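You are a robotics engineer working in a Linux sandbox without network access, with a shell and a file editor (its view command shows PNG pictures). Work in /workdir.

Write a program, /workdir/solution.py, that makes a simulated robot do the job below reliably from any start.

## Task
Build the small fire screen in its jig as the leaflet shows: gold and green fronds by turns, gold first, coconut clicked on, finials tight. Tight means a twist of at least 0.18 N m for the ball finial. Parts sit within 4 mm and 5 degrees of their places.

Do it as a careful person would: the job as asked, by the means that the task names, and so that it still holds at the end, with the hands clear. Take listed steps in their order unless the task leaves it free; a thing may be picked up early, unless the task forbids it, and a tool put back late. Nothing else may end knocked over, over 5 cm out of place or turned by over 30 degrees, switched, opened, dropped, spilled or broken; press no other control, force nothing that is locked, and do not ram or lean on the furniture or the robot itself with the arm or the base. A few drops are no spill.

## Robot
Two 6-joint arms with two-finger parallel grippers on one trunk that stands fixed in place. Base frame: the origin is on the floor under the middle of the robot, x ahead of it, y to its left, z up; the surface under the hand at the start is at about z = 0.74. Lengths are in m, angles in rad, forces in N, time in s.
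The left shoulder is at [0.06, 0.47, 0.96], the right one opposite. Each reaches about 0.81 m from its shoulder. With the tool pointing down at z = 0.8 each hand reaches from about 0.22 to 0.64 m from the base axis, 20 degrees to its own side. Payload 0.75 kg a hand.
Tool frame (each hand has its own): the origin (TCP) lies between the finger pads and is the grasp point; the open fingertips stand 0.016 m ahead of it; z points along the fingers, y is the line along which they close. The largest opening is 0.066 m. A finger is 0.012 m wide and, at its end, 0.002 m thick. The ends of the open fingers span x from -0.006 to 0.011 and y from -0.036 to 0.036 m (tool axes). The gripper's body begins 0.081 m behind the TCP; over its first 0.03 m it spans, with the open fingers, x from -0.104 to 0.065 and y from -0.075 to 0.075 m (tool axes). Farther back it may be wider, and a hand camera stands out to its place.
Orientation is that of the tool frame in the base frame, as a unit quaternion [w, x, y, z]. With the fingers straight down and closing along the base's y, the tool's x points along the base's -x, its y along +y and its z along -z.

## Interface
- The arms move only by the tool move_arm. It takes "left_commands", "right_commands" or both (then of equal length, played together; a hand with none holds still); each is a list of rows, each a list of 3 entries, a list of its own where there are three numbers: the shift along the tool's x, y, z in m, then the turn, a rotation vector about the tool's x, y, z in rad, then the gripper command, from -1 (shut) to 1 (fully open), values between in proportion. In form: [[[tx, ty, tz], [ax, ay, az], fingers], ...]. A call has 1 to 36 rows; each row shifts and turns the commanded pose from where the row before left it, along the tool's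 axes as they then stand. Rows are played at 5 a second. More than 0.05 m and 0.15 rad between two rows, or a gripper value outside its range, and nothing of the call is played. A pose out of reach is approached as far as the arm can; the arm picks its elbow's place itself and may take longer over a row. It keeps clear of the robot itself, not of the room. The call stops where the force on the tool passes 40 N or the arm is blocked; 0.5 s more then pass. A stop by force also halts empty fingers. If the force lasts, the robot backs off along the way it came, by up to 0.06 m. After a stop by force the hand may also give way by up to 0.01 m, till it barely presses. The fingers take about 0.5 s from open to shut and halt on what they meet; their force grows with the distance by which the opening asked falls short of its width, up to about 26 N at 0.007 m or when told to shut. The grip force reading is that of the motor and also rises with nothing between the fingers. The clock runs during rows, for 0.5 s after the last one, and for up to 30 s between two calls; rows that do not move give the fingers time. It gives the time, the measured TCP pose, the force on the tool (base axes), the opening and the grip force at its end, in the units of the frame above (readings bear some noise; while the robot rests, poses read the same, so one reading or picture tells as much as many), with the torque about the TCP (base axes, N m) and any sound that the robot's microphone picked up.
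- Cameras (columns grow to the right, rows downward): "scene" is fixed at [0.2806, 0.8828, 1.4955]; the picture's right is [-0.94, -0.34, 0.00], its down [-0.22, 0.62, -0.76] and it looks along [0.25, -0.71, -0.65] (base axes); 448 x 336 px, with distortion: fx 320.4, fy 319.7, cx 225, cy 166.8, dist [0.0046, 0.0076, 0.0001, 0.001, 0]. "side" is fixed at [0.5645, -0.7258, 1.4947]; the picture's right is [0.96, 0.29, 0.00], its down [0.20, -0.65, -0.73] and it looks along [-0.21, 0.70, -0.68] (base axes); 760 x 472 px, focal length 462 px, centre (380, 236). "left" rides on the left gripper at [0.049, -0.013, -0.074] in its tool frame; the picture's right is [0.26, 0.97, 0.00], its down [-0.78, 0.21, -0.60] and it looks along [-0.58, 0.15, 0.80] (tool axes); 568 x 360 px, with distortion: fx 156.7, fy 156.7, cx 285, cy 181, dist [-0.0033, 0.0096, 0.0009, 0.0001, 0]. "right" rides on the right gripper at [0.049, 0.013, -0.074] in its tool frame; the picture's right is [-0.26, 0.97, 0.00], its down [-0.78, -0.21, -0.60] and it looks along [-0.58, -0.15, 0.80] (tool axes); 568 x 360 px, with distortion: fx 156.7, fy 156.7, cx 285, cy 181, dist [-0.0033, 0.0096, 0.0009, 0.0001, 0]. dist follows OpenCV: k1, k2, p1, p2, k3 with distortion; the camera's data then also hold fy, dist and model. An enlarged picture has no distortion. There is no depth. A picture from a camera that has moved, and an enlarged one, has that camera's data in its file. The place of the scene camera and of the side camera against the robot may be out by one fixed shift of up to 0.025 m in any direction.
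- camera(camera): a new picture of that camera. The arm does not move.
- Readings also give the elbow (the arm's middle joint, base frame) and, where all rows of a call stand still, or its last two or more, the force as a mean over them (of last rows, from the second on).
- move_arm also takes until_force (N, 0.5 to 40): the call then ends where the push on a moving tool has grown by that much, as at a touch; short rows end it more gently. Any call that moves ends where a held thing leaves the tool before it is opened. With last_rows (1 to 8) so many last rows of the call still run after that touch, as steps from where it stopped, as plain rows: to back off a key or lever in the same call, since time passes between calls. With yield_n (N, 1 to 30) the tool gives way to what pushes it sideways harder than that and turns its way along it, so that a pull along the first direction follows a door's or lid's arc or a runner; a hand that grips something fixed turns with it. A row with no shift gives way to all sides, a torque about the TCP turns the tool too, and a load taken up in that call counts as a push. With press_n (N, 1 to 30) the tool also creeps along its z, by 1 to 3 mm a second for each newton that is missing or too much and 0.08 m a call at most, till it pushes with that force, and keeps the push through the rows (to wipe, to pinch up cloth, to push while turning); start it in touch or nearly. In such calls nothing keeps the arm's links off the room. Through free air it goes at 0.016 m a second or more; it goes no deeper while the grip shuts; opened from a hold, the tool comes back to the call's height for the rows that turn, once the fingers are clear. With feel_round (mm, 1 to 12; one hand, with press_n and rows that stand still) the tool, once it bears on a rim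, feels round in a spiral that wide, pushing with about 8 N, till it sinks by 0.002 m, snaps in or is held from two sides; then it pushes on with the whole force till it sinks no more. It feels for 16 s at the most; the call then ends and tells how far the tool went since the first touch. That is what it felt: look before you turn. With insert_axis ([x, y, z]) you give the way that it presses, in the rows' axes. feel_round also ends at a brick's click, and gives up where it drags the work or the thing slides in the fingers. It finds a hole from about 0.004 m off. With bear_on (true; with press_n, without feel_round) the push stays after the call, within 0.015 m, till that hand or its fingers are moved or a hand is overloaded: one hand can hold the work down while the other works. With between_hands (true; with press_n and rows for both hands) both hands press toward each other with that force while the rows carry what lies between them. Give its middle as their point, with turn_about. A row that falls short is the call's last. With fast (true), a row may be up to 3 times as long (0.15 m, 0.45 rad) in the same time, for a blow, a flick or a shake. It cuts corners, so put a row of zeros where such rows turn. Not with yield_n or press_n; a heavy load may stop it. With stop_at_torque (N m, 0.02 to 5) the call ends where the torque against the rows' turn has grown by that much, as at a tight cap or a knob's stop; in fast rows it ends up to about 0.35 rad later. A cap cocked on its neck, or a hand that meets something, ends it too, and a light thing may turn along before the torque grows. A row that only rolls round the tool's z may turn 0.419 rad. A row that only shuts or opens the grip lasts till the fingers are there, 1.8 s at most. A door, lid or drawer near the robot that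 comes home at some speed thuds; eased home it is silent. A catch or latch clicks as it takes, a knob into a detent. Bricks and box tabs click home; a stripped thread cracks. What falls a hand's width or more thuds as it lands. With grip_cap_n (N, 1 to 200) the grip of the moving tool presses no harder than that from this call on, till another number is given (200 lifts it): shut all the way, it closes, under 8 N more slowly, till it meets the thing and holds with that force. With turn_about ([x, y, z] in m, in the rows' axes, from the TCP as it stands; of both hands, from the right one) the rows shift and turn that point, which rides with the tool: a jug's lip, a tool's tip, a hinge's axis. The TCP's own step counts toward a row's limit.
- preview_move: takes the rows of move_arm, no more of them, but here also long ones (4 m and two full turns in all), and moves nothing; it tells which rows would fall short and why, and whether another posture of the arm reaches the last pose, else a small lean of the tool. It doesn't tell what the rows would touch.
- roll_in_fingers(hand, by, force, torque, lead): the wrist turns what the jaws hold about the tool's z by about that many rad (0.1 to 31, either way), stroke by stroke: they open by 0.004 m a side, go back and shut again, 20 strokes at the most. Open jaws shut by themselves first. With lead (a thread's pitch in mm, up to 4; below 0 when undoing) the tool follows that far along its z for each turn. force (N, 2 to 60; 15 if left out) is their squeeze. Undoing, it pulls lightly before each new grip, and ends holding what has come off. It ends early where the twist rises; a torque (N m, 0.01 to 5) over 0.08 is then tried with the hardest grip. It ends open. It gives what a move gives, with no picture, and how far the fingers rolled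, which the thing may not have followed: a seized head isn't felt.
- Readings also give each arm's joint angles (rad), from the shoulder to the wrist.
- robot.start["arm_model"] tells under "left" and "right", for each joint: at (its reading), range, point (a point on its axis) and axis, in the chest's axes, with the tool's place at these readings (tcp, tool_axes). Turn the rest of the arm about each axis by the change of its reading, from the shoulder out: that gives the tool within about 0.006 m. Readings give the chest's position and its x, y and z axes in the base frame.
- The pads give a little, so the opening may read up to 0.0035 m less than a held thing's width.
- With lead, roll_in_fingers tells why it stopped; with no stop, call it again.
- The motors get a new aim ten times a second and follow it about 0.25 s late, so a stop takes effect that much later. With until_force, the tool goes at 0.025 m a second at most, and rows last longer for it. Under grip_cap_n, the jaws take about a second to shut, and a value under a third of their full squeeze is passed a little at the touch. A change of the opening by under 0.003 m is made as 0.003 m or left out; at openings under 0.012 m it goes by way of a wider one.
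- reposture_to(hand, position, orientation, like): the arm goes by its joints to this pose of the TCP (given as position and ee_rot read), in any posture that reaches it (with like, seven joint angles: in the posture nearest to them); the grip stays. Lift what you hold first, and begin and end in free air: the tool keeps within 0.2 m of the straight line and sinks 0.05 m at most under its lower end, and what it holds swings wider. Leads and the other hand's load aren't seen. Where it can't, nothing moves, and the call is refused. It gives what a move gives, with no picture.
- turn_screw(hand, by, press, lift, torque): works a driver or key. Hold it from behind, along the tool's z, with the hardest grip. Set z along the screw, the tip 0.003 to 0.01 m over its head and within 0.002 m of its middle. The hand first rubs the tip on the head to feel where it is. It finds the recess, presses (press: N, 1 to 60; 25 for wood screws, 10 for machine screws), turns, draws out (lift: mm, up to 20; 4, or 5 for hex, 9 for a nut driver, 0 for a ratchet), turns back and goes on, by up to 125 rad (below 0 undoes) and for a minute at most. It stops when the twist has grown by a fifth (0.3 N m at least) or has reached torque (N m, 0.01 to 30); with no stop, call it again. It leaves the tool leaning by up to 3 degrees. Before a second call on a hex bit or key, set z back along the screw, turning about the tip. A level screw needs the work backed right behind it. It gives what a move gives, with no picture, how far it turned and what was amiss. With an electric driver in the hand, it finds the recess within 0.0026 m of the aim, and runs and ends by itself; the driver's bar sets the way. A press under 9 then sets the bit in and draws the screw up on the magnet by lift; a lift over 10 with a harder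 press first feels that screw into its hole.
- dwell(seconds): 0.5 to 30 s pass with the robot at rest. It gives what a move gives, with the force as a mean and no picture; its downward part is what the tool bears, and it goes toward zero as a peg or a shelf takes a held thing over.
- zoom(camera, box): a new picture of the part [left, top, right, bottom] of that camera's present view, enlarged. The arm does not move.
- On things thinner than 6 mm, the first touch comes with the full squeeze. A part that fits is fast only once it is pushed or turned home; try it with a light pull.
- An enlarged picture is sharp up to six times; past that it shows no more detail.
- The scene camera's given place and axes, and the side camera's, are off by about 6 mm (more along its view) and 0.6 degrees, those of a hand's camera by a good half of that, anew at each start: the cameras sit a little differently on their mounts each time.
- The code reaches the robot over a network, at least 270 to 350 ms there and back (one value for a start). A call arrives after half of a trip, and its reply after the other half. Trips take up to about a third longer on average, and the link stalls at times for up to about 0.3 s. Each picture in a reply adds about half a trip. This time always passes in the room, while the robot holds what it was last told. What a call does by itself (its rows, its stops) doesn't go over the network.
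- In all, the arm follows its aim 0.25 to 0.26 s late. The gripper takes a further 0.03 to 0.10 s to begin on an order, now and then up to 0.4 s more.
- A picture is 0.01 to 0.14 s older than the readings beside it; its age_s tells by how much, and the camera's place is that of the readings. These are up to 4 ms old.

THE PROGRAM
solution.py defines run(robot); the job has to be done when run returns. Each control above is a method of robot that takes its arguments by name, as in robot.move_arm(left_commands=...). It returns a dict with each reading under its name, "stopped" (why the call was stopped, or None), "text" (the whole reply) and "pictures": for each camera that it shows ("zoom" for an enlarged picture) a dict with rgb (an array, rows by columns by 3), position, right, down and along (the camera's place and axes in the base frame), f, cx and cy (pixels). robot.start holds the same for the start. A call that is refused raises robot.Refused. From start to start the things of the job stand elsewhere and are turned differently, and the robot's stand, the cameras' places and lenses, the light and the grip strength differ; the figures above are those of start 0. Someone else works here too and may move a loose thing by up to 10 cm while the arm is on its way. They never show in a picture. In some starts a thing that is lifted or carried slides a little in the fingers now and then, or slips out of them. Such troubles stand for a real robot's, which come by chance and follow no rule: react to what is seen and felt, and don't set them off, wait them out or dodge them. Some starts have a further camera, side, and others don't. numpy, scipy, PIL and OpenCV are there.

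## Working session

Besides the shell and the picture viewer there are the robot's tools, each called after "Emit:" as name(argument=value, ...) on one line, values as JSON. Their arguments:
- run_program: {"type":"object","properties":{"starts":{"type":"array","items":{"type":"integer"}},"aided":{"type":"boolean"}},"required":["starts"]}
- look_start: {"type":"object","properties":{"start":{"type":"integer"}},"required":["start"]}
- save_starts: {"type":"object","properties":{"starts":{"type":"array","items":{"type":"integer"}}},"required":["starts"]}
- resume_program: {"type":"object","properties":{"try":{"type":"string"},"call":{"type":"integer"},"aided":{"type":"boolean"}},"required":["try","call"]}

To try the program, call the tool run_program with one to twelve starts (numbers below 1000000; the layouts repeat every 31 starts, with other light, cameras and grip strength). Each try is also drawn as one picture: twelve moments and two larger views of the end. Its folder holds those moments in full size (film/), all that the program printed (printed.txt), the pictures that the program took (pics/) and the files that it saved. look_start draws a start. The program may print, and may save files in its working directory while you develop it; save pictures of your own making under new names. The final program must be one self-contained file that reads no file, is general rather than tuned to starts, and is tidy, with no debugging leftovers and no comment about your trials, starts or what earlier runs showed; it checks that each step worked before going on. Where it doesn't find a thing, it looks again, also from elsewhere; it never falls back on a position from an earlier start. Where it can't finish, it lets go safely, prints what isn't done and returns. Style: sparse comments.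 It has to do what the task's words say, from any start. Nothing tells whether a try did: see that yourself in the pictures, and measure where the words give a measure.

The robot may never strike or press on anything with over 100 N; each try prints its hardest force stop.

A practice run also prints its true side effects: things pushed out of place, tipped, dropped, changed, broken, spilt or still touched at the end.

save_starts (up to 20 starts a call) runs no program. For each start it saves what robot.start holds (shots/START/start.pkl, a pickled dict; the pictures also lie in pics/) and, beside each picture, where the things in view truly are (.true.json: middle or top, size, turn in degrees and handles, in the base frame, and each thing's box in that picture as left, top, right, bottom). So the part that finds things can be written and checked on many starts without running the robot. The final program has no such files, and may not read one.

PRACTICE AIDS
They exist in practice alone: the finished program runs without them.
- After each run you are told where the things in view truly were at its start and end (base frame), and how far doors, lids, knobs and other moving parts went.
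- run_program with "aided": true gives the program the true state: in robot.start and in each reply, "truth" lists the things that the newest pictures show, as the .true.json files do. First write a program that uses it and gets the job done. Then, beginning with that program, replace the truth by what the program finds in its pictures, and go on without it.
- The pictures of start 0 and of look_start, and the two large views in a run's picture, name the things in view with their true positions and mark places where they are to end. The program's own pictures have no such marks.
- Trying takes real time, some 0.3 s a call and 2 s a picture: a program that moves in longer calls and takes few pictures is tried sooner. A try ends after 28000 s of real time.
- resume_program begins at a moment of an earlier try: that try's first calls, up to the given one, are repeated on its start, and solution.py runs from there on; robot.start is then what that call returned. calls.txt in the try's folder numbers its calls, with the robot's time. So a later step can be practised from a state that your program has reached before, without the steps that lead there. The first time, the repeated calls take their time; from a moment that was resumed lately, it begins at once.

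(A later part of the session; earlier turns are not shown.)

```bash
cd /workdir; ls; wc -l src/* dev/*.py; cat src/a_geom.py
```

```text
dev
mont.py
pics
runs
shots
solution.py
src
start0
tr.py
v
  256 src/a_geom.py
  141 src/b_models.py
  178 src/c_view.py
   37 src/d_fit.py
  134 dev/ba.py
   75 dev/e1.py
   73 dev/e2.py
   97 dev/ex.py
   32 dev/hv.py
   46 dev/lib.py
   49 dev/ms.py
   10 dev/t1.py
   15 dev/t10.py
   27 dev/t11.py
   31 dev/t12.py
   25 dev/t13.py
   25 dev/t2.py
   31 dev/t3.py
   34 dev/t4.py
   13 dev/t5.py
   16 dev/t6.py
   27 dev/t7.py
   19 dev/t8.py
   37 dev/t9.py
 1428 total
"""Builds the small fire screen in its jig with two arms, guided by shape models fitted to the pictures."""
import itertools

import cv2
import numpy as np
from scipy.interpolate import CubicSpline
from scipy.spatial.transform import Rotation

TABLE_Z = 0.74
MM = 0.001
DEG = np.pi / 180
EX, EY, EZ = np.eye(3)
OTHER, TABLE, WOOD, DARK, STEEL, WHITE, COPPER, BRASS, BRONZE, GOLD, GREEN, ROBOT, MESH = range(13)


# ---------------------------------------------------------------- geometry

def norm(v):
    return np.sqrt(np.sum(np.square(v), axis=-1))


def unit(v):
    return np.asarray(v, float) / (norm(v)[..., None] + 1e-12)


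def cross(a, b):
    a, b = np.asarray(a), np.asarray(b)
    return a[..., [1, 2, 0]] * b[..., [2, 0, 1]] - a[..., [2, 0, 1]] * b[..., [1, 2, 0]]


def wrap(a):
    return (a + np.pi) % (2 * np.pi) - np.pi


def rot(w):
    return cv2.Rodrigues(np.array(w, float))[0]


def rotvec(R):
    return Rotation.from_matrix(R[..., :3, :3]).as_rotvec()


def axis_rot(axis, a):
    a = np.asarray(a, float)
    i, j = (axis + 1) % 3, (axis + 2) % 3
    R = np.zeros(a.shape + (3, 3))
    R[..., axis, axis] = 1
    R[..., i, i] = R[..., j, j] = np.cos(a)
    R[..., j, i] = np.sin(a)
    R[..., i, j] = -R[..., j, i]
    return R


def rx(a):
    return axis_rot(0, a)


def ry(a):
    return axis_rot(1, a)


def rz(a):
    return axis_rot(2, a)


def pose(R=np.eye(3), p=(0, 0, 0)):
    R, p = np.asarray(R), np.asarray(p)
    M = np.zeros(np.broadcast_shapes(R.shape[:-2], p.shape[:-1]) + (4, 4))
    M[..., :3, :3], M[..., :3, 3], M[..., 3, 3] = R, p, 1
    return M


def shift(x=0.0, y=0.0, z=0.0):
    return pose(p=(x, y, z))


def inv(M):
    Rt = np.swapaxes(M[..., :3, :3], -1, -2)
    return pose(Rt, -(Rt @ M[..., :3, 3:])[..., 0])


def apply(M, X):
    X = np.asarray(X)
    if M.ndim == 2:
        return X @ M[:3, :3].T + M[:3, 3]
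    return X @ np.swapaxes(M[..., :3, :3], -1, -2) + M[..., None, :3, 3]


def square_up(R):
    u, _, vt = np.linalg.svd(R)
    return u @ vt


def turn_about(w, point):
    R = rot(w)
    return pose(R, point - R @ point)


def yaw_of(M):
    return np.arctan2(M[1, 0] - M[0, 1], M[0, 0] + M[1, 1])


def tilt_of(M):
    return np.arccos(np.clip(M[2, 2], -1, 1))


def blend(A, B, t):
    return pose(rot(t * rotvec(B[:3, :3] @ A[:3, :3].T)) @ A[:3, :3], (1 - t) * A[:3, 3] + t * B[:3, 3])


# ---------------------------------------------------------------- shapes (given in mm)

class Loft:
    """A solid spanned by rings of equally many corners; convex between neighbouring rings."""

    def __init__(self, rings, material, weight=1.0):
        self.rings, self.material, self.weight = np.array(rings, float), material, weight

    def at(self, x=0, y=0, z=0, R=np.eye(3)):
        return Loft(self.rings @ R.T + [x, y, z], self.material, self.weight)

    def normals(self):
        r = self.rings
        nxt, mid = np.roll(r, -1, 1), r.mean(1, keepdims=True)
        side = unit(cross(nxt[1:] - r[:-1], r[1:] - nxt[:-1]))
        cap = unit(cross(r - mid, nxt - mid).sum(1))
        sense = np.sign(np.sum(cap[1:] * np.diff(mid[:, 0], axis=0)))
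        return side * sense, cap * sense

    def edges(self):
        r, (side, cap) = self.rings, self.normals()
        faces = np.concatenate([0 * side[:1] - cap[0], side, 0 * side[:1] + cap[-1]])
        along = np.stack([r[:-1], r[1:], np.roll(side, 1, 1), side], 2).reshape(-1, 4, 3)
        around = np.stack([r, np.roll(r, -1, 1), faces[:-1], faces[1:]], 2).reshape(-1, 4, 3)
        return np.concatenate([along, around])

    def cells(self):
        side, cap = self.normals()
        for i in range(len(side)):
            corners = self.rings[i:i + 2].reshape(-1, 3) * MM
            if np.ptp(corners @ cap[i]) > 0.05 * MM:
                n = np.concatenate([side[i], [-cap[i], cap[i + 1]]])
                yield np.column_stack([n, (corners @ n.T).max(0)]), corners, self.material


SIDES = 18


def ring(r, centre, n=SIDES):
    a = np.arange(n) * 2 * np.pi / n
    return 1.007 * r * np.column_stack([np.cos(a), np.sin(a), 0 * a]) + centre


def lathe(material, *profile, n=SIDES, weight=1.0):
    return Loft([ring(r, (0, 0, z), n) for r, z in profile], material, weight)


def rod(material, r, z0, z1, **options):
    return lathe(material, (r, z0), (r, z1), **options)


def spline(stations, count):
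    return CubicSpline(np.linspace(0, 1, len(stations)), stations)(np.linspace(0, 1, count))


def bends(path):
    heading = np.gradient(path, axis=0)
    return rx(np.arctan2(-heading[:, 1], heading[:, 2]))


def tube(material, path, turns, radii, n=SIDES):
    return Loft([ring(r, 0, n) @ R.T + p for p, R, r in zip(path, turns, radii)], material)


def square(material, *profile):
    return Loft([[(h, h, z), (-h, h, z), (-h, -h, z), (h, -h, z)] for h, z in profile], material)


def prism(material, axis, ends, outline, weight=1.0):
    return Loft([np.insert(np.array(outline, float), axis, e, axis=1) for e in ends], material, weight)


def box(material, x0, x1, y0, y1, z0, z1, weight=1.0):
    return prism(material, 2, (z0, z1), [(x0, y0), (x1, y0), (x1, y1), (x0, y1)], weight)


def slab(material, hx, hy, z0, z1, weight=1.0):
    return box(material, -hx, hx, -hy, hy, z0, z1, weight)


def mirrored(axis, *lofts):
    return [*lofts] + [s.at(R=np.diag(1 - 2 * np.eye(3)[axis])) for s in lofts]


class Shape:
    """Edges for fitting to pictures and convex cells for sight lines and clearances, in m."""

    def __init__(self, lofts):
        edges = [s.edges() for s in lofts]
        counts = [len(e) for e in edges]
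        e = np.concatenate(edges)
        self.a, self.b, self.n1, self.n2 = e[:, 0] * MM, e[:, 1] * MM, e[:, 2], e[:, 3]
        self.material = np.repeat([s.material for s in lofts], counts)
        self.weight = np.repeat([s.weight for s in lofts], counts)
        self.sharp = np.sum(self.n1 * self.n2, 1) < np.cos(50 * DEG)
        self.d1, self.d2 = np.sum(self.n1 * self.a, 1), np.sum(self.n2 * self.a, 1)
        planes, corners, materials = zip(*[c for s in lofts for c in s.cells()])
        self.planes = np.array([p[np.arange(SIDES + 2) % len(p)] for p in planes])
        self.low, self.high = np.array([c.min(0) for c in corners]), np.array([c.max(0) for c in corners])
        self.centre = (self.low + self.high) / 2
        self.radius = np.array([norm(c - m).max() for c, m in zip(corners, self.centre)])
        self.cell_material = np.array(materials)
        self.corners = np.concatenate(corners)
        self.middle = (self.low.min(0) + self.high.max(0)) / 2
        self.half = (self.high.max(0) - self.low.min(0)) / 2
        self.reach = norm(self.corners - self.middle).max()

    def outline(self, eye):
        """Edges that show from this point, and for each whether it borders on the background."""
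        f1, f2 = self.n1 @ eye > self.d1, self.n2 @ eye > self.d2
        index = np.flatnonzero(((f1 != f2) | (f1 & self.sharp)) & (self.weight > 0))
        return index, (f1 != f2)[index]

    def cast(self, eye, rays, grow=0.0):
        """Distance along unit rays to the first hit, and the material there."""
        depth, material = np.full(len(rays), np.inf), np.zeros(len(rays), int)
        with np.errstate(divide='ignore', invalid='ignore'):
            t0, t1 = ((self.middle + s * (self.half + grow + 1e-4) - eye) / rays for s in (-1, 1))
            near = np.flatnonzero(np.maximum(np.minimum(t0, t1).max(1), 0) < np.maximum(t0, t1).min(1))
            to = self.centre - eye
            i, c = np.nonzero((rays[near] @ to.T) ** 2 > np.sum(to * to, 1) - (self.radius + 2 * abs(grow)) ** 2)
            if len(i) == 0:
                return depth, material
            i = near[i]
            rate = (self.planes[c, :, :3] @ rays[i, :, None])[..., 0]
            t = (self.planes[..., 3] + grow - self.planes[..., :3] @ eye)[c] / rate
        enter = np.where(rate < 0, t, -np.inf).max(1)
        hit = np.flatnonzero((enter < np.where(rate >= 0, t, np.inf).min(1)) & (enter > 0))
        hit = hit[np.argsort(-enter[hit])]
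        depth[i[hit]], material[i[hit]] = enter[hit], self.cell_material[c[hit]]
        return depth, material

    def distance(self, X, limit):
        """Roughly the signed distance of points from the solid, capped at limit."""
        limit = np.broadcast_to(limit, len(X))
        out = np.array(limit, float)
        near = np.flatnonzero((np.abs(X - self.middle) - self.half).max(1) < limit)
        Y = X[near]
        d2 = np.sum(Y * Y, 1)[:, None] - 2 * Y @ self.centre.T + np.sum(self.centre ** 2, 1)
        i, c = np.nonzero(d2 < (self.radius + limit[near, None]) ** 2)
        boxed = norm(np.maximum(np.maximum(self.low[c] - Y[i], Y[i] - self.high[c]), 0))
        keep = boxed < limit[near[i]]
        i, c, boxed = i[keep], c[keep], boxed[keep]
        d = ((self.planes[c, :, :3] @ Y[i, :, None])[..., 0] - self.planes[c, :, 3]).max(1)
        np.minimum.at(out, near[i], np.where(boxed > 0, np.maximum(d, boxed), d))
        return out
```

```bash
cd /workdir; cat src/b_models.py
```

```text
def jig_shape():
    side = prism(STEEL, 0, (50.0, 76.1), [(4.0, 10), (11.3, 10), (10.8, 28.7), (9.1, 30.6), (4.4, 24.7)])
    end = prism(STEEL, 1, np.array([-1, 1]) * 11.2, [(76, 10), (85.1, 10), (85.1, 28.8), (81.0, 28.6), (75.5, 15.7)])
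    bolt = rod(STEEL, 5.4, 10, 13.8, weight=1 / 2).at(74.1, 120.0)
    corner = [s.at(y=160) for s in mirrored(1, side) + [end]] + [bolt]
    return [slab(DARK, 89.8, 189.8, 0, 9.1), slab(WHITE, 10.9, 49.7, 9, 10.2).at(-74.0),
            *mirrored(0, *mirrored(1, *corner))]


def rail_rack_shape():
    posts = [rod(WOOD, 10.9, 18, 35, weight=1 / 2), rod(WOOD, 5.3, 35, 67.4, weight=1 / 2)]
    return [slab(WOOD, 62.6, 179.2, 0, 18), rod(WOOD, 9.0, 18, 34, weight=1 / 2).at(3, -88),
            *mirrored(0, *mirrored(1, *[s.at(45, 160) for s in posts]))]


def frond_posts():
    return [s.at(x) for x, top in FROND_POSTS
            for s in (rod(WOOD, 9.0, 18, top), square(WOOD, (7 / 2, top), (7 / 2, top + 12.7)))]


def gold_rack_shape():
    return [box(WOOD, -192.5, 126.7, -19.2, 119.1, 0, 18), slab(WOOD, 11.4, 11.3, 18, 39.9).at(-168.1, 30.1),
            *frond_posts()]


def green_rack_shape():
    return [box(WOOD, -122.5, 126.6, -119.1, 19.3, 0, 18), *frond_posts()]


def foot_rack_shape():
    cleats = mirrored(1, slab(WOOD, 12.6, 3.3, 18, 31.7, weight=1 / 2).at(63.0, 8.2))
    cleats = mirrored(1, *[s.at(y=27.5) for s in mirrored(0, *cleats)])
    return [box(WOOD, -249.6, 54.5, -51.9, 51.8, 0, 18), *[s.at(-160.0) for s in cleats],
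            *[rod(WOOD, 5, 18, 38, weight=0).at(x, y) for x, y in UPRIGHT_PEGS]]


def panel_rack_shape():
    cheeks = mirrored(1, box(WOOD, 70.5, 109.8, 3.4, 15.3, 18, 54.6, weight=1 / 2))
    return [slab(WOOD, 154.7, 44.3, 0, 18), *mirrored(0, *cheeks)]


def rail_body():
    h = 24.2
    eye = lathe(COPPER, (7.5, 0), (12.5, 0), (12.5, h), (7.5, h)).at(y=160)
    return [*mirrored(1, eye), rod(COPPER, 10.9, -152, 152).at(z=h / 2, R=rx(90 * DEG))]


def channel(root, flare, lip):
    side = 5.7
    outline = [(3, root), (side, root), (side, lip), (5.6, lip), (3, flare)]
    return mirrored(0, prism(BRASS, 1, (-140, 140), outline))


def socketed_rail_shape():
    top = 28.8
    socket = [rod(COPPER, 12.4, -1.6, top), square(COPPER, (27 / 4, top), (27 / 4, top + 1 / 50)), box(COPPER, 10, 34, -5.9, 5.6, 6.9, 16.9)]
    return [*rail_body(), *channel(21, 37.9, 43.1), *[s.at(-42.1, -88.0) for s in socket]]


def plain_rail_shape():
    return [*rail_body(), *channel(3, -6, -11)]


def foot_shape():
    def arc(half, rise, t):
        angle = 2 * np.arctan(rise / half)
        r = half / np.sin(angle)
        return r * np.sin(t * angle), rise - r + r * np.cos(t * angle)
    h, r, rings = 3.8, 6.4, []
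    for t in np.linspace(-1, 1, 13):
        (x0, z0), (x1, z1) = arc(64.0, 24.4, t), arc(75.4, 33.5, t)
        rings.append([(x0, -h, z0), (x0, h, z0), (x1, h, z1 + 5.2), (x1, -h, z1 + 5.3)])
    return [Loft(rings, BRONZE), rod(BRONZE, 11.9, 33.7, 42.7), lathe(BRASS, (r, 43), (r, 91.0), (4.9, 94))]


def trunk_shape():
    lean, top, tenon, spindle = 29.9, 97.8, 5.1, 3.6
    s = spline([(0, 0, 0, 11.3), (0, 1.3, 20, 11.1), (0, 7.6, 40, 10.6), (0, 16.6, 60, 10.2), (0, 27.2, 80, 9.7), (0, lean, top, 10.4)], 9)
    turns = bends(s[:, :3])
    turns[[0, -1]] = np.eye(3)
    head = [square(BRASS, (spindle, 99), (spindle, 162.2)), lathe(BRASS, (4.0, 162), (1.6, 170.0), (1.0, 170.4))]
    return [tube(COPPER, s[:, :3], turns, s[:, 3]), square(BRASS, (3.9, -26.5), (tenon, -24.5), (tenon, 1)), *[p.at(y=lean) for p in head]]


def frond_shape(kind, side):
    s = spline(FROND_RIBS[kind], 9)
    path, turns = s[:, :3], bends(s[:, :3])
    blade = [np.array([(0, w, 0), (-1 / 2, 0, 0), (0, -w, 0), (1 / 2, 0, 0)]) @ R.T + p for p, R, w in zip(path, turns, s[:, 3])]
    colour, stalk = GOLD if side > 0 else GREEN, np.array([(0, 8, 4), path[0]])
    r = 10.4
    lofts = [rod(colour, r, 0, 8), square(colour, (15 / 4, 8), (15 / 4, 8 + 1 / 50)), tube(colour, stalk, bends(stalk), [2.4] * 2, 8),
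             Loft(blade, colour, 2 / 5), tube(OTHER, path, turns, [1] * 8, 8)]
    return [s.at(R=np.diag([1, side, 1])) for s in lofts]


def upright_shape():
    r, thread = 6.7, 4.2
    return [rod(COPPER, 10.8, 0, 201.4), lathe(BRASS, (r, 203), (r, 220.7), (3.9, 226.7)),
            lathe(BRASS, (thread, 224), (thread, 234), (3, 235))]


def finial_shape():
    r, z = 13.3, 27.6
    ball = [(r * np.sin(a), z - r * np.cos(a)) for a in np.arange(30, 180, 16) * DEG]
    return [rod(BRASS, 10.1, 0, 13.0), lathe(BRASS, (9.0, 10), (7.0, 17), weight=0), lathe(BRASS, *ball)]


def coconut_shape():
    return [rod(BRONZE, 9.3, 0, 7.1),
            lathe(BRONZE, (9.1, 7), (10.7, 11), (11.0, 15), (10.5, 19), (7.5, 23), (5.1, 26.0))]


def panel_shape():
    w, h, t, bar = 146, 202, 2.4, 7.2
    return [slab(BRASS, w, t, 0, bar), slab(BRASS, w, t, h - bar, h), slab(MESH, w - 2, 1, 2, h - 2, weight=0),
            *mirrored(0, box(BRASS, w - bar, w, -t, t, 0, h))]


FROND_POSTS = [(102.0, 107.7), (34.0, 72.6), (-34.0, 37.5), (-102.0, 37.5)]
FROND_RIBS = [
    [(-3.5, 19.1, 0.9, 8.5), (-7.7, 34.9, -10.5, 15.9), (-10.9, 46.8, -32.3, 13.2), (-11.7, 52.1, -53.8, 8.5), (-12.7, 50.7, -78.2, 2.0)],
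    [(4.0, 21.1, 3.8, 5.2), (6.6, 33.8, 5.6, 14.0), (8.8, 63.7, -1.3, 14.4), (8.8, 90.1, -19.5, 9.1), (7.6, 107.2, -42.6, 1.9)],
    [(-3.5, 20.1, 5.3, 7.5), (-7.4, 41.6, 16.1, 14.4), (-10.7, 64.4, 25.9, 12.3), (-12.1, 88.5, 26.8, 8.7), (-12.0, 112.6, 14.1, 1.8)],
    [(4.0, 20.0, 9.3, 6.2), (8.5, 33.9, 30.5, 13.5), (9.5, 46.2, 52.7, 11.0), (9.3, 57.8, 66.4, 7.1), (8.4, 74.6, 76.6, 1.8)]]
UPRIGHT_PEGS = [(-25, 27.5), (25, -27.5)]


def finger_shape():
    def level(z, x0, x1, y0, y1):
        inner = (15.5 - z) * 92 / 1000
        return [(x0, inner, z), (x1, inner, z), (x1, y1, z), (x0, y0, z)]
    knuckle = level(-36, -18.9, 19.4, 23.5, 22.6)
    return [Loft([level(15.3, -1.4, 8.7, 1.1, 1.0), knuckle], ROBOT),
            Loft([knuckle, level(-43, -24, 26, 27, 27), level(-51, -29, 29, 28, 28), level(-60, -28, 24, 28, 28)], ROBOT, 0),
            box(ROBOT, -22, 20, 5, 29, -75, -58, 0)]


def palm_shape():
    return [box(ROBOT, -21, 21, -76, 76, -104, -73, 0), box(ROBOT, -40, 31, -26, 26, -135, -85, 0),
            box(ROBOT, -112, -62, -25, 25, -140, -95, 0), box(ROBOT, -62, -40, -13, 13, -135, -112, 0),
            box(ROBOT, 30, 66, -26, 26, -96, -71, 0), rod(ROBOT, 38, -225, -135, n=8, weight=0)]
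```

```bash
cd /workdir; cat src/c_view.py src/d_fit.py; cat dev/lib.py; cat dev/ex.py
```

```text
# ---------------------------------------------------------------- pictures

def colour_features(rgb):
    """Log brightness, red against blue, and green against both."""
    mix = np.array([[0.3, 0.5, 0.2], [1, 0, -1], [-0.5, 1, -0.5]], np.float32)
    return cv2.transform(np.log(rgb.astype(np.float32) + 12), mix)


# Per material: mean of the three features, their spreads, and how the third follows the second.
PALETTE = np.array([
    (4.70, 0.10, 0.030, 9.00, 9.00, 9.000, 0.00),
    (4.70, -0.20, 0.050, 0.35, 0.07, 0.016, -0.10),
    (4.90, 0.46, 0.070, 0.35, 0.07, 0.016, 0.05),
    (4.21, 0.10, 0.008, 0.25, 0.04, 0.016, 0.00),
    (4.55, 0.01, 0.015, 0.55, 0.04, 0.016, 0.00),
    (5.25, 0.16, 0.040, 0.30, 0.06, 0.016, 0.00),
    (4.50, 0.74, -0.008, 0.42, 0.18, 0.019, 0.06),
    (4.55, 0.80, 0.215, 0.50, 0.26, 0.040, 0.15),
    (4.35, 0.62, 0.012, 0.42, 0.15, 0.018, 0.12),
    (4.58, 1.15, 0.215, 0.40, 0.19, 0.026, 0.20),
    (4.63, -0.21, 0.290, 0.40, 0.13, 0.038, -0.30),
    (3.85, 0.04, 0.010, 0.40, 0.07, 0.018, 0.00),
    (4.58, 0.45, 0.120, 0.40, 0.30, 0.060, 0.15)], np.float32)


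def unlikeness(features, material):
    """How many spreads a colour lies from that of a material."""
    m = PALETTE[material]
    d = features - m[..., :3]
    d[..., 2] -= m[..., 6] * d[..., 1]
    return norm(d / m[..., 3:6])


def colour_cast(pictures):
    """The shift of the features that best makes the table and the racks look their colours."""
    f = np.concatenate([colour_features(p['rgb'])[::7, ::7].reshape(-1, 3) for p in pictures])
    best = (0, np.zeros(3, np.float32))
    for red in (-0.15, 0, 0.15):
        cast = np.array([0, red, 0], np.float32)
        for _ in range(12):
            w = [np.exp(-0.25 * unlikeness(f - cast, m) ** 2) for m in (TABLE, WOOD)]
            cast = sum(k @ (f - PALETTE[m, :3]) for k, m in zip(w, (TABLE, WOOD))) / (np.sum(w) + 1)
        best = max(best, (w[0].sum() * np.sqrt(w[1].sum()), cast), key=lambda b: b[0])
    return best[1].astype(np.float32)


def camera_pose(picture):
    return pose(square_up(np.column_stack([picture[k] for k in ('right', 'down', 'along')])), picture['position'])


class View:
    def __init__(self, picture, camera, cast=0):
        self.camera, self.rgb, self.f = camera, picture['rgb'], picture['f']
        self.centre = np.array([picture['cx'], picture['cy']]) - 0.5
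        self.size = np.array(self.rgb.shape[1::-1])
        self.features = colour_features(self.rgb) - cast
        self.told = camera_pose(picture)

    def project(self, local):
        return self.centre + self.f * local[..., :2] / np.maximum(local[..., 2:], 1e-4)

    def rays(self, uv):
        xy = (uv - self.centre) / self.f
        return unit(np.concatenate([xy, np.ones_like(xy[..., :1])], -1))

    def inside(self, uv, margin=0):
        return ((uv >= margin) & (uv <= self.size - 1 - margin)).all(-1)

    def read(self, uv, image=None):
        image = self.features if image is None else image
        flat = uv.reshape(len(uv), -1, 2).astype(np.float32)
        out = cv2.remap(image, flat, None, cv2.INTER_LINEAR, borderMode=cv2.BORDER_REPLICATE)
        return out.reshape(uv.shape[:-1] + image.shape[2:])


def first_hits(solids, eye, rays):
    """Depth, material and index of the solid that each ray meets first; solids are (shape, pose, grow)."""
    depth, material, which = np.full(len(rays), np.inf), np.full(len(rays), OTHER), np.full(len(rays), -1)
    for k, (shape, M, grow) in enumerate(solids):
        to = apply(M, shape.middle) - eye
        outside = to @ to - (shape.reach + 2 * abs(grow)) ** 2
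        near = np.flatnonzero(rays @ to > np.sqrt(outside)) if outside > 0 else np.arange(len(rays))
        if len(near):
            d, m = shape.cast((eye - M[:3, 3]) @ M[:3, :3], rays[near] @ M[:3, :3], grow)
            closer = d < depth[near]
            depth[near[closer]], material[near[closer]], which[near[closer]] = d[closer], m[closer], k
    return depth, material, which


class Rows:
    """Equally long arrays under names."""

    def __init__(self, **arrays):
        self.__dict__.update(arrays)

    def __len__(self):
        return len(next(iter(self.__dict__.values())))

    def __getitem__(self, index):
        return Rows(**{k: v[index] for k, v in self.__dict__.items()})

    @staticmethod
    def join(parts):
        return Rows(**{k: np.concatenate([p.__dict__[k] for p in parts]) for k in parts[0].__dict__})


def edge_points(view, C, shape, M, spacing, most):
    """Points spread along the edges of a shape at pose M, as the camera at C would picture them."""
    local = inv(C) @ M
    eye = inv(local)[:3, 3]
    edge, rim = shape.outline(eye)
    a, b = apply(local, shape.a[edge]), apply(local, shape.b[edge])
    (x0, y0), (x1, y1) = (3 - view.centre) / view.f, (view.size - 4 - view.centre) / view.f
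    frustum = np.array([[1, 0, -x0], [-1, 0, x1], [0, 1, -y0], [0, -1, y1]]).T
    da, db = a @ frustum, b @ frustum
    cut = da / (da - db + 1e-15)
    t0, t1 = np.where(da < 0, cut, 0).max(1), np.where(db < 0, cut, 1).min(1)
    keep = (t1 > t0) & ~((da < 0) & (db < 0)).any(1)
    edge, rim, a, b, t0, t1 = (v[keep] for v in (edge, rim, a, b, t0, t1))
    p0, p1 = a + t0[:, None] * (b - a), a + t1[:, None] * (b - a)
    length = norm(view.project(p1) - view.project(p0)) * np.where(rim, 1, 0.6) + 1e-9
    ends = np.cumsum(length)
    spacing = max(spacing, length.sum() / most)
    marks = np.arange(spacing / 2, length.sum() - 1e-6, spacing)
    i = np.searchsorted(ends, marks)
    s = 1 - (ends[i] - marks) / length[i]
    s = s * p0[i, 2] / (s * p0[i, 2] + (1 - s) * p1[i, 2])
    t, edge, rim = t0[i] + s * (t1 - t0)[i], edge[i], rim[i]
    X = a[i] + t[:, None] * (b - a)[i]
    across = cross(X, (b - a)[i])
    across *= np.where(np.sum(across * ((shape.n1 + shape.n2)[edge] @ local[:3, :3].T), 1) < 0, -1, 1)[:, None]
    return Rows(point=shape.a[edge] + t[:, None] * (shape.b - shape.a)[edge], local=X, uv=view.project(X),
                normal=unit(across[:, :2]), rim=rim, inner=shape.material[edge], weight=shape.weight[edge],
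                span=np.full(len(i), spacing), edge=edge, t=t)


def visible_points(view, C, solids, wanted, spacing=5.0, most=400):
    """Unhidden edge points of the wanted solids, with the material expected beside each."""
    parts = []
    for k in wanted:
        p = edge_points(view, C, *solids[k][:2], spacing, most)
        p.solid = np.full(len(p), k)
        parts.append(p)
    p = Rows.join(parts)
    depth = first_hits(solids, C[:3, 3], unit(p.local) @ C[:3, :3].T)[0]
    p = p[depth > norm(p.local) - 0.4 * MM]
    p.outer = first_hits(solids, C[:3, 3], view.rays(p.uv + 2.5 * p.normal) @ C[:3, :3].T)[1]
    return p[(p.outer != MESH) & ((p.outer != ROBOT) | (p.inner != ROBOT))]


def edge_candidates(view, p, reach, keep=4):
    """The likeliest places of each edge along its normal, in pixels, and how much each looks like it."""
    t = np.arange(-reach - 3, reach + 4)
    tangent = p.normal[:, ::-1] * [1, -1]
    line = p.uv[:, None] + t[:, None] * p.normal[:, None]
    lines = [view.read(line + s * tangent[:, None]) for s in (-1.5, 0, 1.5)]
    profile = sum(lines) / 3
    gain = np.array([1, 1.3, 2.5], np.float32)
    slope = norm((profile[:, 2:] - profile[:, :-2]) * gain)[:, 1:-1]
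    skew = norm((lines[2] - lines[0])[:, 3:-3] * gain) / 1.5
    before, here, after = slope[:, :-2], slope[:, 1:-1], slope[:, 2:]
    score = (here >= before) * (here > after) * here ** 2 / (here ** 2 + 0.12 ** 2 + 6 * skew ** 2)
    odd = unlikeness(profile, p.inner[:, None])
    inner, outer = np.minimum(odd[:, 1:-5], odd[:, :-6] + 0.5), np.maximum(odd[:, 5:-1], odd[:, 6:] - 0.5)
    contrast = p.rim & ((unlikeness(PALETTE[p.outer, :3], p.inner) > 3) | (p.outer == OTHER))
    score *= np.where(contrast[:, None], np.clip(0.35 * (outer - np.maximum(inner, 1.5)), 0.03, 1), 1)
    score *= 0.04 + 0.96 / (1 + (inner / 4.5) ** 6)
    best = np.argsort(-score, 1)[:, :keep]
    before, here, after, score = (np.take_along_axis(v, best, 1) for v in (before, here, after, score))
    return best - reach + np.clip(0.5 * (after - before) / (2 * here - before - after + 1e-9), -0.5, 0.5), score


def edge_rates(view, C, X, normal):
    """Pixel position of world points, and its rate along the normals per twist (turn, shift) of the points."""
    local = apply(inv(C), X)
    z = np.maximum(local[:, 2:], 1e-3)
    pull = np.column_stack([normal, -np.sum(normal * local[:, :2] / z, 1)]) * view.f / z @ C[:3, :3].T
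    return view.project(local), np.column_stack([cross(X, pull), pull])
STRAY = 0.05


def edge_support(miss, score, sigma):
    return score * np.exp(-0.5 * np.minimum((miss / sigma[:, None]) ** 2, 40))


def climb(J, offset, score, weight, noise, starts, widths):
    """Expectation maximisation over edge candidates from several starts; unknowns have a unit prior."""
    z, eye = starts, np.eye(J.shape[1])
    for width in widths:
        sigma = np.hypot(noise, width)
        like = edge_support(offset - (z @ J.T)[..., None], score, 1.6 * sigma)
        like /= like.sum(-1, keepdims=True) + STRAY
        gain = weight / sigma ** 2
        H = (J.T * (gain * like.sum(-1))[:, None]) @ J + eye
        z = np.linalg.solve(H, ((gain * np.sum(like * offset, -1)) @ J)[..., None])[..., 0]
    like = edge_support(offset - (z @ J.T)[..., None], score, 1.6 * sigma).sum(-1)
    merit = np.log1p(like / STRAY) @ weight - 0.5 * np.sum(z * z, 1)
    best = np.argmax(merit)
    return z[best], H[best], like[best]


def search(J, offset, score, weight, noise, rng, tries=24):
    """The likeliest unknowns, sought from many starts along the few directions that move the edges most."""
    power, modes = np.linalg.eigh(J.T @ J / len(J))
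    modes = modes[:, power > 0.1][:, -9:]
    if modes.shape[1] == 0:
        return np.zeros(J.shape[1])
    step = max(1, len(J) // 400)
    J, offset, score, weight, noise = (v[::step] for v in (J, offset, score, weight * step, noise))
    K = J @ modes
    spread = norm(K)
    rest = np.sqrt(np.maximum(norm(J) ** 2 - spread ** 2, 0))
    starts = rng.normal(size=(tries, modes.shape[1])) * (np.arange(tries) > 0)[:, None]
    widths = [spread * k for k in (0.3, 0.25, 0.2, 0.14, 0.1, 0.07, 0.04, 0.03)]
    return modes @ climb(K, offset, score, weight, np.hypot(noise, rest), starts, widths)[0]
import os
os.environ['OPENBLAS_NUM_THREADS']='1'
import glob,pickle,json,re,time,sys
for _f in sorted(glob.glob('/workdir/src/[a-y]_*.py')): exec(compile(open(_f).read(),_f,'exec'))
from ms import tile,rect
def calls(run):
    out=[];f=open(f'/workdir/runs/{run}/calls.pkl','rb')
    try:
        while 1: out.append(pickle.load(f))
    except EOFError: pass
    files=sorted([x for x in glob.glob(f'/workdir/runs/{run}/pics/*.png') if '/000_' not in x],key=lambda s:int(s.split('/')[-1].split('_')[0]))
    k=0;last=None
    for c in out:
        if 'left_position' in c['r']: last=c['r']
        c['last']=last
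        if c['name'] in('zoom','camera') and k<len(files): c['file']=files[k];k+=1
    return out
def getview(c):
    p=dict(list(c['r']['pictures'].values())[0]); p['rgb']=np.ascontiguousarray(cv2.imread(c['file'])[:,:,::-1])
    return mkview(p,c['kw']['camera'])
def mkview(p,cam):
    p=dict(p)
    if 'dist' in p:
        K=np.array([[p['f'],0,p['cx']-.5],[0,p['fy'],p['cy']-.5],[0,0,1]]);K2=K.copy();K2[1,1]=p['f']
        p['rgb']=cv2.undistort(p['rgb'],K,np.array(p['dist']),None,K2)
    v=View(p,cam); v.p=p; return v
def draw(view,p,scale=1,good=None):
    im=cv2.resize(view.rgb[:,:,::-1],None,fx=scale,fy=scale,interpolation=cv2.INTER_CUBIC)
    for k,u in enumerate(p.uv):
        x,y=np.round((u+.5)*scale-.5).astype(int)
        col=((0,255,0) if p.rim[k] else (255,255,0)) if good is None or good[k] else (255,0,255)
        if 0<=y<im.shape[0] and 0<=x<im.shape[1]: im[y:y+1+(scale>1),x:x+1+(scale>1)]=col
    return im
def planar(x,y,yaw,z=TABLE_Z): return pose(rz(yaw),(x,y,z))
def from_truth(tr):
    "rack poses from the true part places"
    g=lambda n:[t for t in tr if t['name']==n]; c=lambda n:np.array(g(n)[0]['centre'])
    out={}
    yaw=(g('plain copper rail')[0]['yaw']+90)*DEG
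    out['rail_rack']=planar(*c('plain copper rail')[:2],yaw)@shift(.045)
    for col,sg in(('gold',1),('green',-1)):
        yaw=np.mean([t['yaw']+90 for t in tr if col in t['name']])*DEG
        out[col+'_rack']=planar(*c(f'arching {col} frond')[:2],yaw)@shift(-.035,-sg*.047)
    u=g('copper upright'); out['foot_rack']=planar(*np.mean([t['centre'][:2] for t in u],0),(u[0]['yaw']+90)*DEG)
    out['panel_rack']=planar(*c('brass mesh panel')[:2],g('brass mesh panel')[0]['yaw']*DEG)
    return out
import numpy as np, time, os, pickle, json
from scipy.spatial.transform import Rotation as Rot
L1,OFF,L2,L3=0.30585,0.19595,0.3,0.19974
SH={'left':np.array([0.06,0.47,0.96]),'right':np.array([0.06,-0.47,0.96])}
MIR={'left':np.array([-1,1,1,-1,1,-1.]),'right':np.ones(6)}
LO=np.array([-3.05,-1.81,0.04,-3.05,-1.83,-3.05]);HI=np.array([3.05,1.22,3.1,3.05,2.19,3.05])
def rx(a): c,s=np.cos(a),np.sin(a); return np.array([[1,0,0],[0,c,-s],[0,s,c]])
def ry(a): c,s=np.cos(a),np.sin(a); return np.array([[c,0,s],[0,1,0],[-s,0,c]])
def rz(a): c,s=np.cos(a),np.sin(a); return np.array([[c,-s,0],[s,c,0],[0,0,1]])
def T(R=np.eye(3),p=(0,0,0)):
    M=np.eye(4);M[:3,:3]=R;M[:3,3]=p;return M
def fk(h,q):
    A=rz(q[0]); e=SH[h]+A@ry(q[1]+OFF)@[0,0,L1]
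    B=A@ry(q[1]+q[2]); w=e+B[:,2]*L2
    R=B@rz(q[3])@ry(q[4])@rz(q[5])
    return T(R,w+R[:,2]*L3)
def ik(h,M,near=None):
    w=M[:3,3]-M[:3,2]*L3-SH[h]; r=np.hypot(w[0],w[1]); d=np.hypot(r,w[2])
    if d>L1+L2-0.002: return None
    q0=np.arctan2(w[1],w[0]); a=np.arctan2(r,w[2])
    u=a-np.arccos((L1*L1+d*d-L2*L2)/(2*L1*d)); f=a+np.arccos((L2*L2+d*d-L1*L1)/(2*L2*d))
    q1=u-OFF;q2=f-q1
    W=(rz(q0)@ry(f)).T@M[:3,:3]
    b=np.arccos(np.clip(W[2,2],-1,1)); a=np.arctan2(W[1,2],W[0,2]); c=np.arctan2(W[2,1],-W[2,0])
    wr=lambda x:(x+np.pi)%(2*np.pi)-np.pi
    S=[np.array([q0,q1,q2,a,b,c]),np.array([q0,q1,q2,wr(a+np.pi),-b,wr(c+np.pi)])]
    S=[s for s in S if (s>LO).all() and (s<HI).all()]
    if not S: return None
    near=np.zeros(6) if near is None else near
    return min(S,key=lambda s:np.abs(s-near).sum())
def quat(M):
    x,y,z,w=Rot.from_matrix(M[:3,:3]).as_quat(); return [w,x,y,z]
def cam_T(p): return T(np.array([p['right'],p['down'],p['along']]).T,p['position'])
def orth(R):
    u,_,v=np.linalg.svd(R);return u@v
CAM={'left':T(orth(np.array([[0.26,0.97,0],[-0.78,0.21,-0.6],[-0.58,0.15,0.8]]).T),[0.049,-0.013,-0.074]),
     'right':T(orth(np.array([[-0.26,0.97,0],[-0.78,-0.21,-0.6],[-0.58,-0.15,0.8]]).T),[0.049,0.013,-0.074])}
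def toolR(head,pitch,roll=0):
    "pitch: 0 down, pi/2 level"
    return rz(head)@ry(np.pi-pitch)@rz(roll)
class Ex:
    def __init__(s,robot):
        s.r=robot; s.last=robot.start; s.grip={'left':1,'right':1}; s.recs=[]; s.n=0
        s.f=open('log.txt','w'); s.t0=time.time(); s.num=int(os.getcwd().split('start')[-1].split('_')[0])
        s.log('begin',time.time())
        s.truth=robot.start.get('truth')
        s.cams={k:dict(v) for k,v in robot.start['pictures'].items()}
        s.cmd={h:s.pose(h) for h in SH}
        s.rec('start',{},robot.start)
    def log(s,*a): print(round(time.time()-s.t0,1),*a,file=s.f,flush=True)
    def rec(s,name,kw,r):
        if name!="start": s.n+=1
        d={k:v for k,v in r.items() if k!='pictures'}
        d['pictures']={c:{k:v for k,v in p.items() if k!='rgb'} for c,p in r.get('pictures',{}).items()}
        with open('calls.pkl','ab') as f: pickle.dump(dict(name=name,kw=kw,r=d,n=s.n,cmd={h:v.copy() for h,v in s.cmd.items()},wall=time.time()-s.t0),f)
    def call(s,name,**kw):
        r=getattr(s.r,name)(**kw)
        if 'left_position' in r: s.last=r
        if r.get('truth'): s.truth=r['truth']
        if r['stopped']: s.log('STOP',name,r['stopped'])
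        s.rec(name,kw,r); return r
    def pose(s,h):
        w,x,y,z=s.last[h+'_ee_rot']; return T(Rot.from_quat([x,y,z,w]).as_matrix(),s.last[h+'_position'])
    def q(s,h): return np.delete(s.last[h+'_joint angles'],2)*MIR[h]
    def rows(s,h,poses):
        out=[];c=s.cmd[h]
        for M in poses:
            D=np.linalg.inv(c)@M; c=M
            out.append([D[:3,3].tolist(),Rot.from_matrix(D[:3,:3]).as_rotvec().tolist(),s.grip[h]])
        s.cmd[h]=c
        return out
    def play(s,h,poses,**kw):
        for i in range(0,len(poses),36):
            r=s.call('move_arm',**{h+'_commands':s.rows(h,poses[i:i+36])},**kw)
            if r['stopped']: s.cmd[h]=s.pose(h); break
        return r
    def line(s,h,M,step=0.03,**kw):
        c=s.cmd[h]; d=M[:3,3]-c[:3,3]; w=Rot.from_matrix(M[:3,:3]@c[:3,:3].T).as_rotvec()
        n=int(max(np.linalg.norm(d)/step,np.linalg.norm(w)/0.12))+1
        return s.play(h,[T(Rot.from_rotvec(w*k/n).as_matrix()@c[:3,:3],c[:3,3]+d*k/n) for k in range(1,n+1)],**kw)
    def jump(s,h,M,near=None):
        q=ik(h,M,near)
        if q is None: s.log('no ik',h,M[:3,3]); return None
        s.cmd[h]=M
        try: return s.call('reposture_to',hand=h,position=M[:3,3].tolist(),orientation=quat(M),like=np.insert(q*MIR[h],2,0).tolist())
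        except s.r.Refused as e: s.log('refused',e); s.cmd[h]=s.pose(h)
    def setgrip(s,h,g,n=1):
        s.grip[h]=g; return s.play(h,[s.cmd[h]]*n)
    def shot(s,c,tag=''):
        r=s.call('camera',camera=c); s.log('pic',s.n,c,tag); return r['pictures'][c]
    def zoom(s,c,pt,k,tag=''):
        p=s.cams[c]; C=s.pose(c)@CAM[c] if c in SH else cam_T(p)
        H,W=p['rgb'].shape[:2]
        v=(np.linalg.inv(C)@np.append(pt,1))[:3]; u=np.array([p['cx'],p['cy']])+p['f']*v[:2]/v[2]
        hw=np.array([W,H])/2/k; u=np.clip(u,hw,[W,H]-hw)
        r=s.call('zoom',camera=c,box=[int(round(x)) for x in (*(u-hw),*(u+hw))]); s.log('pic',s.n,c,k,tag); return r['pictures']['zoom']
    def th(s,name): return [t for t in s.truth if t['name']==name]
```

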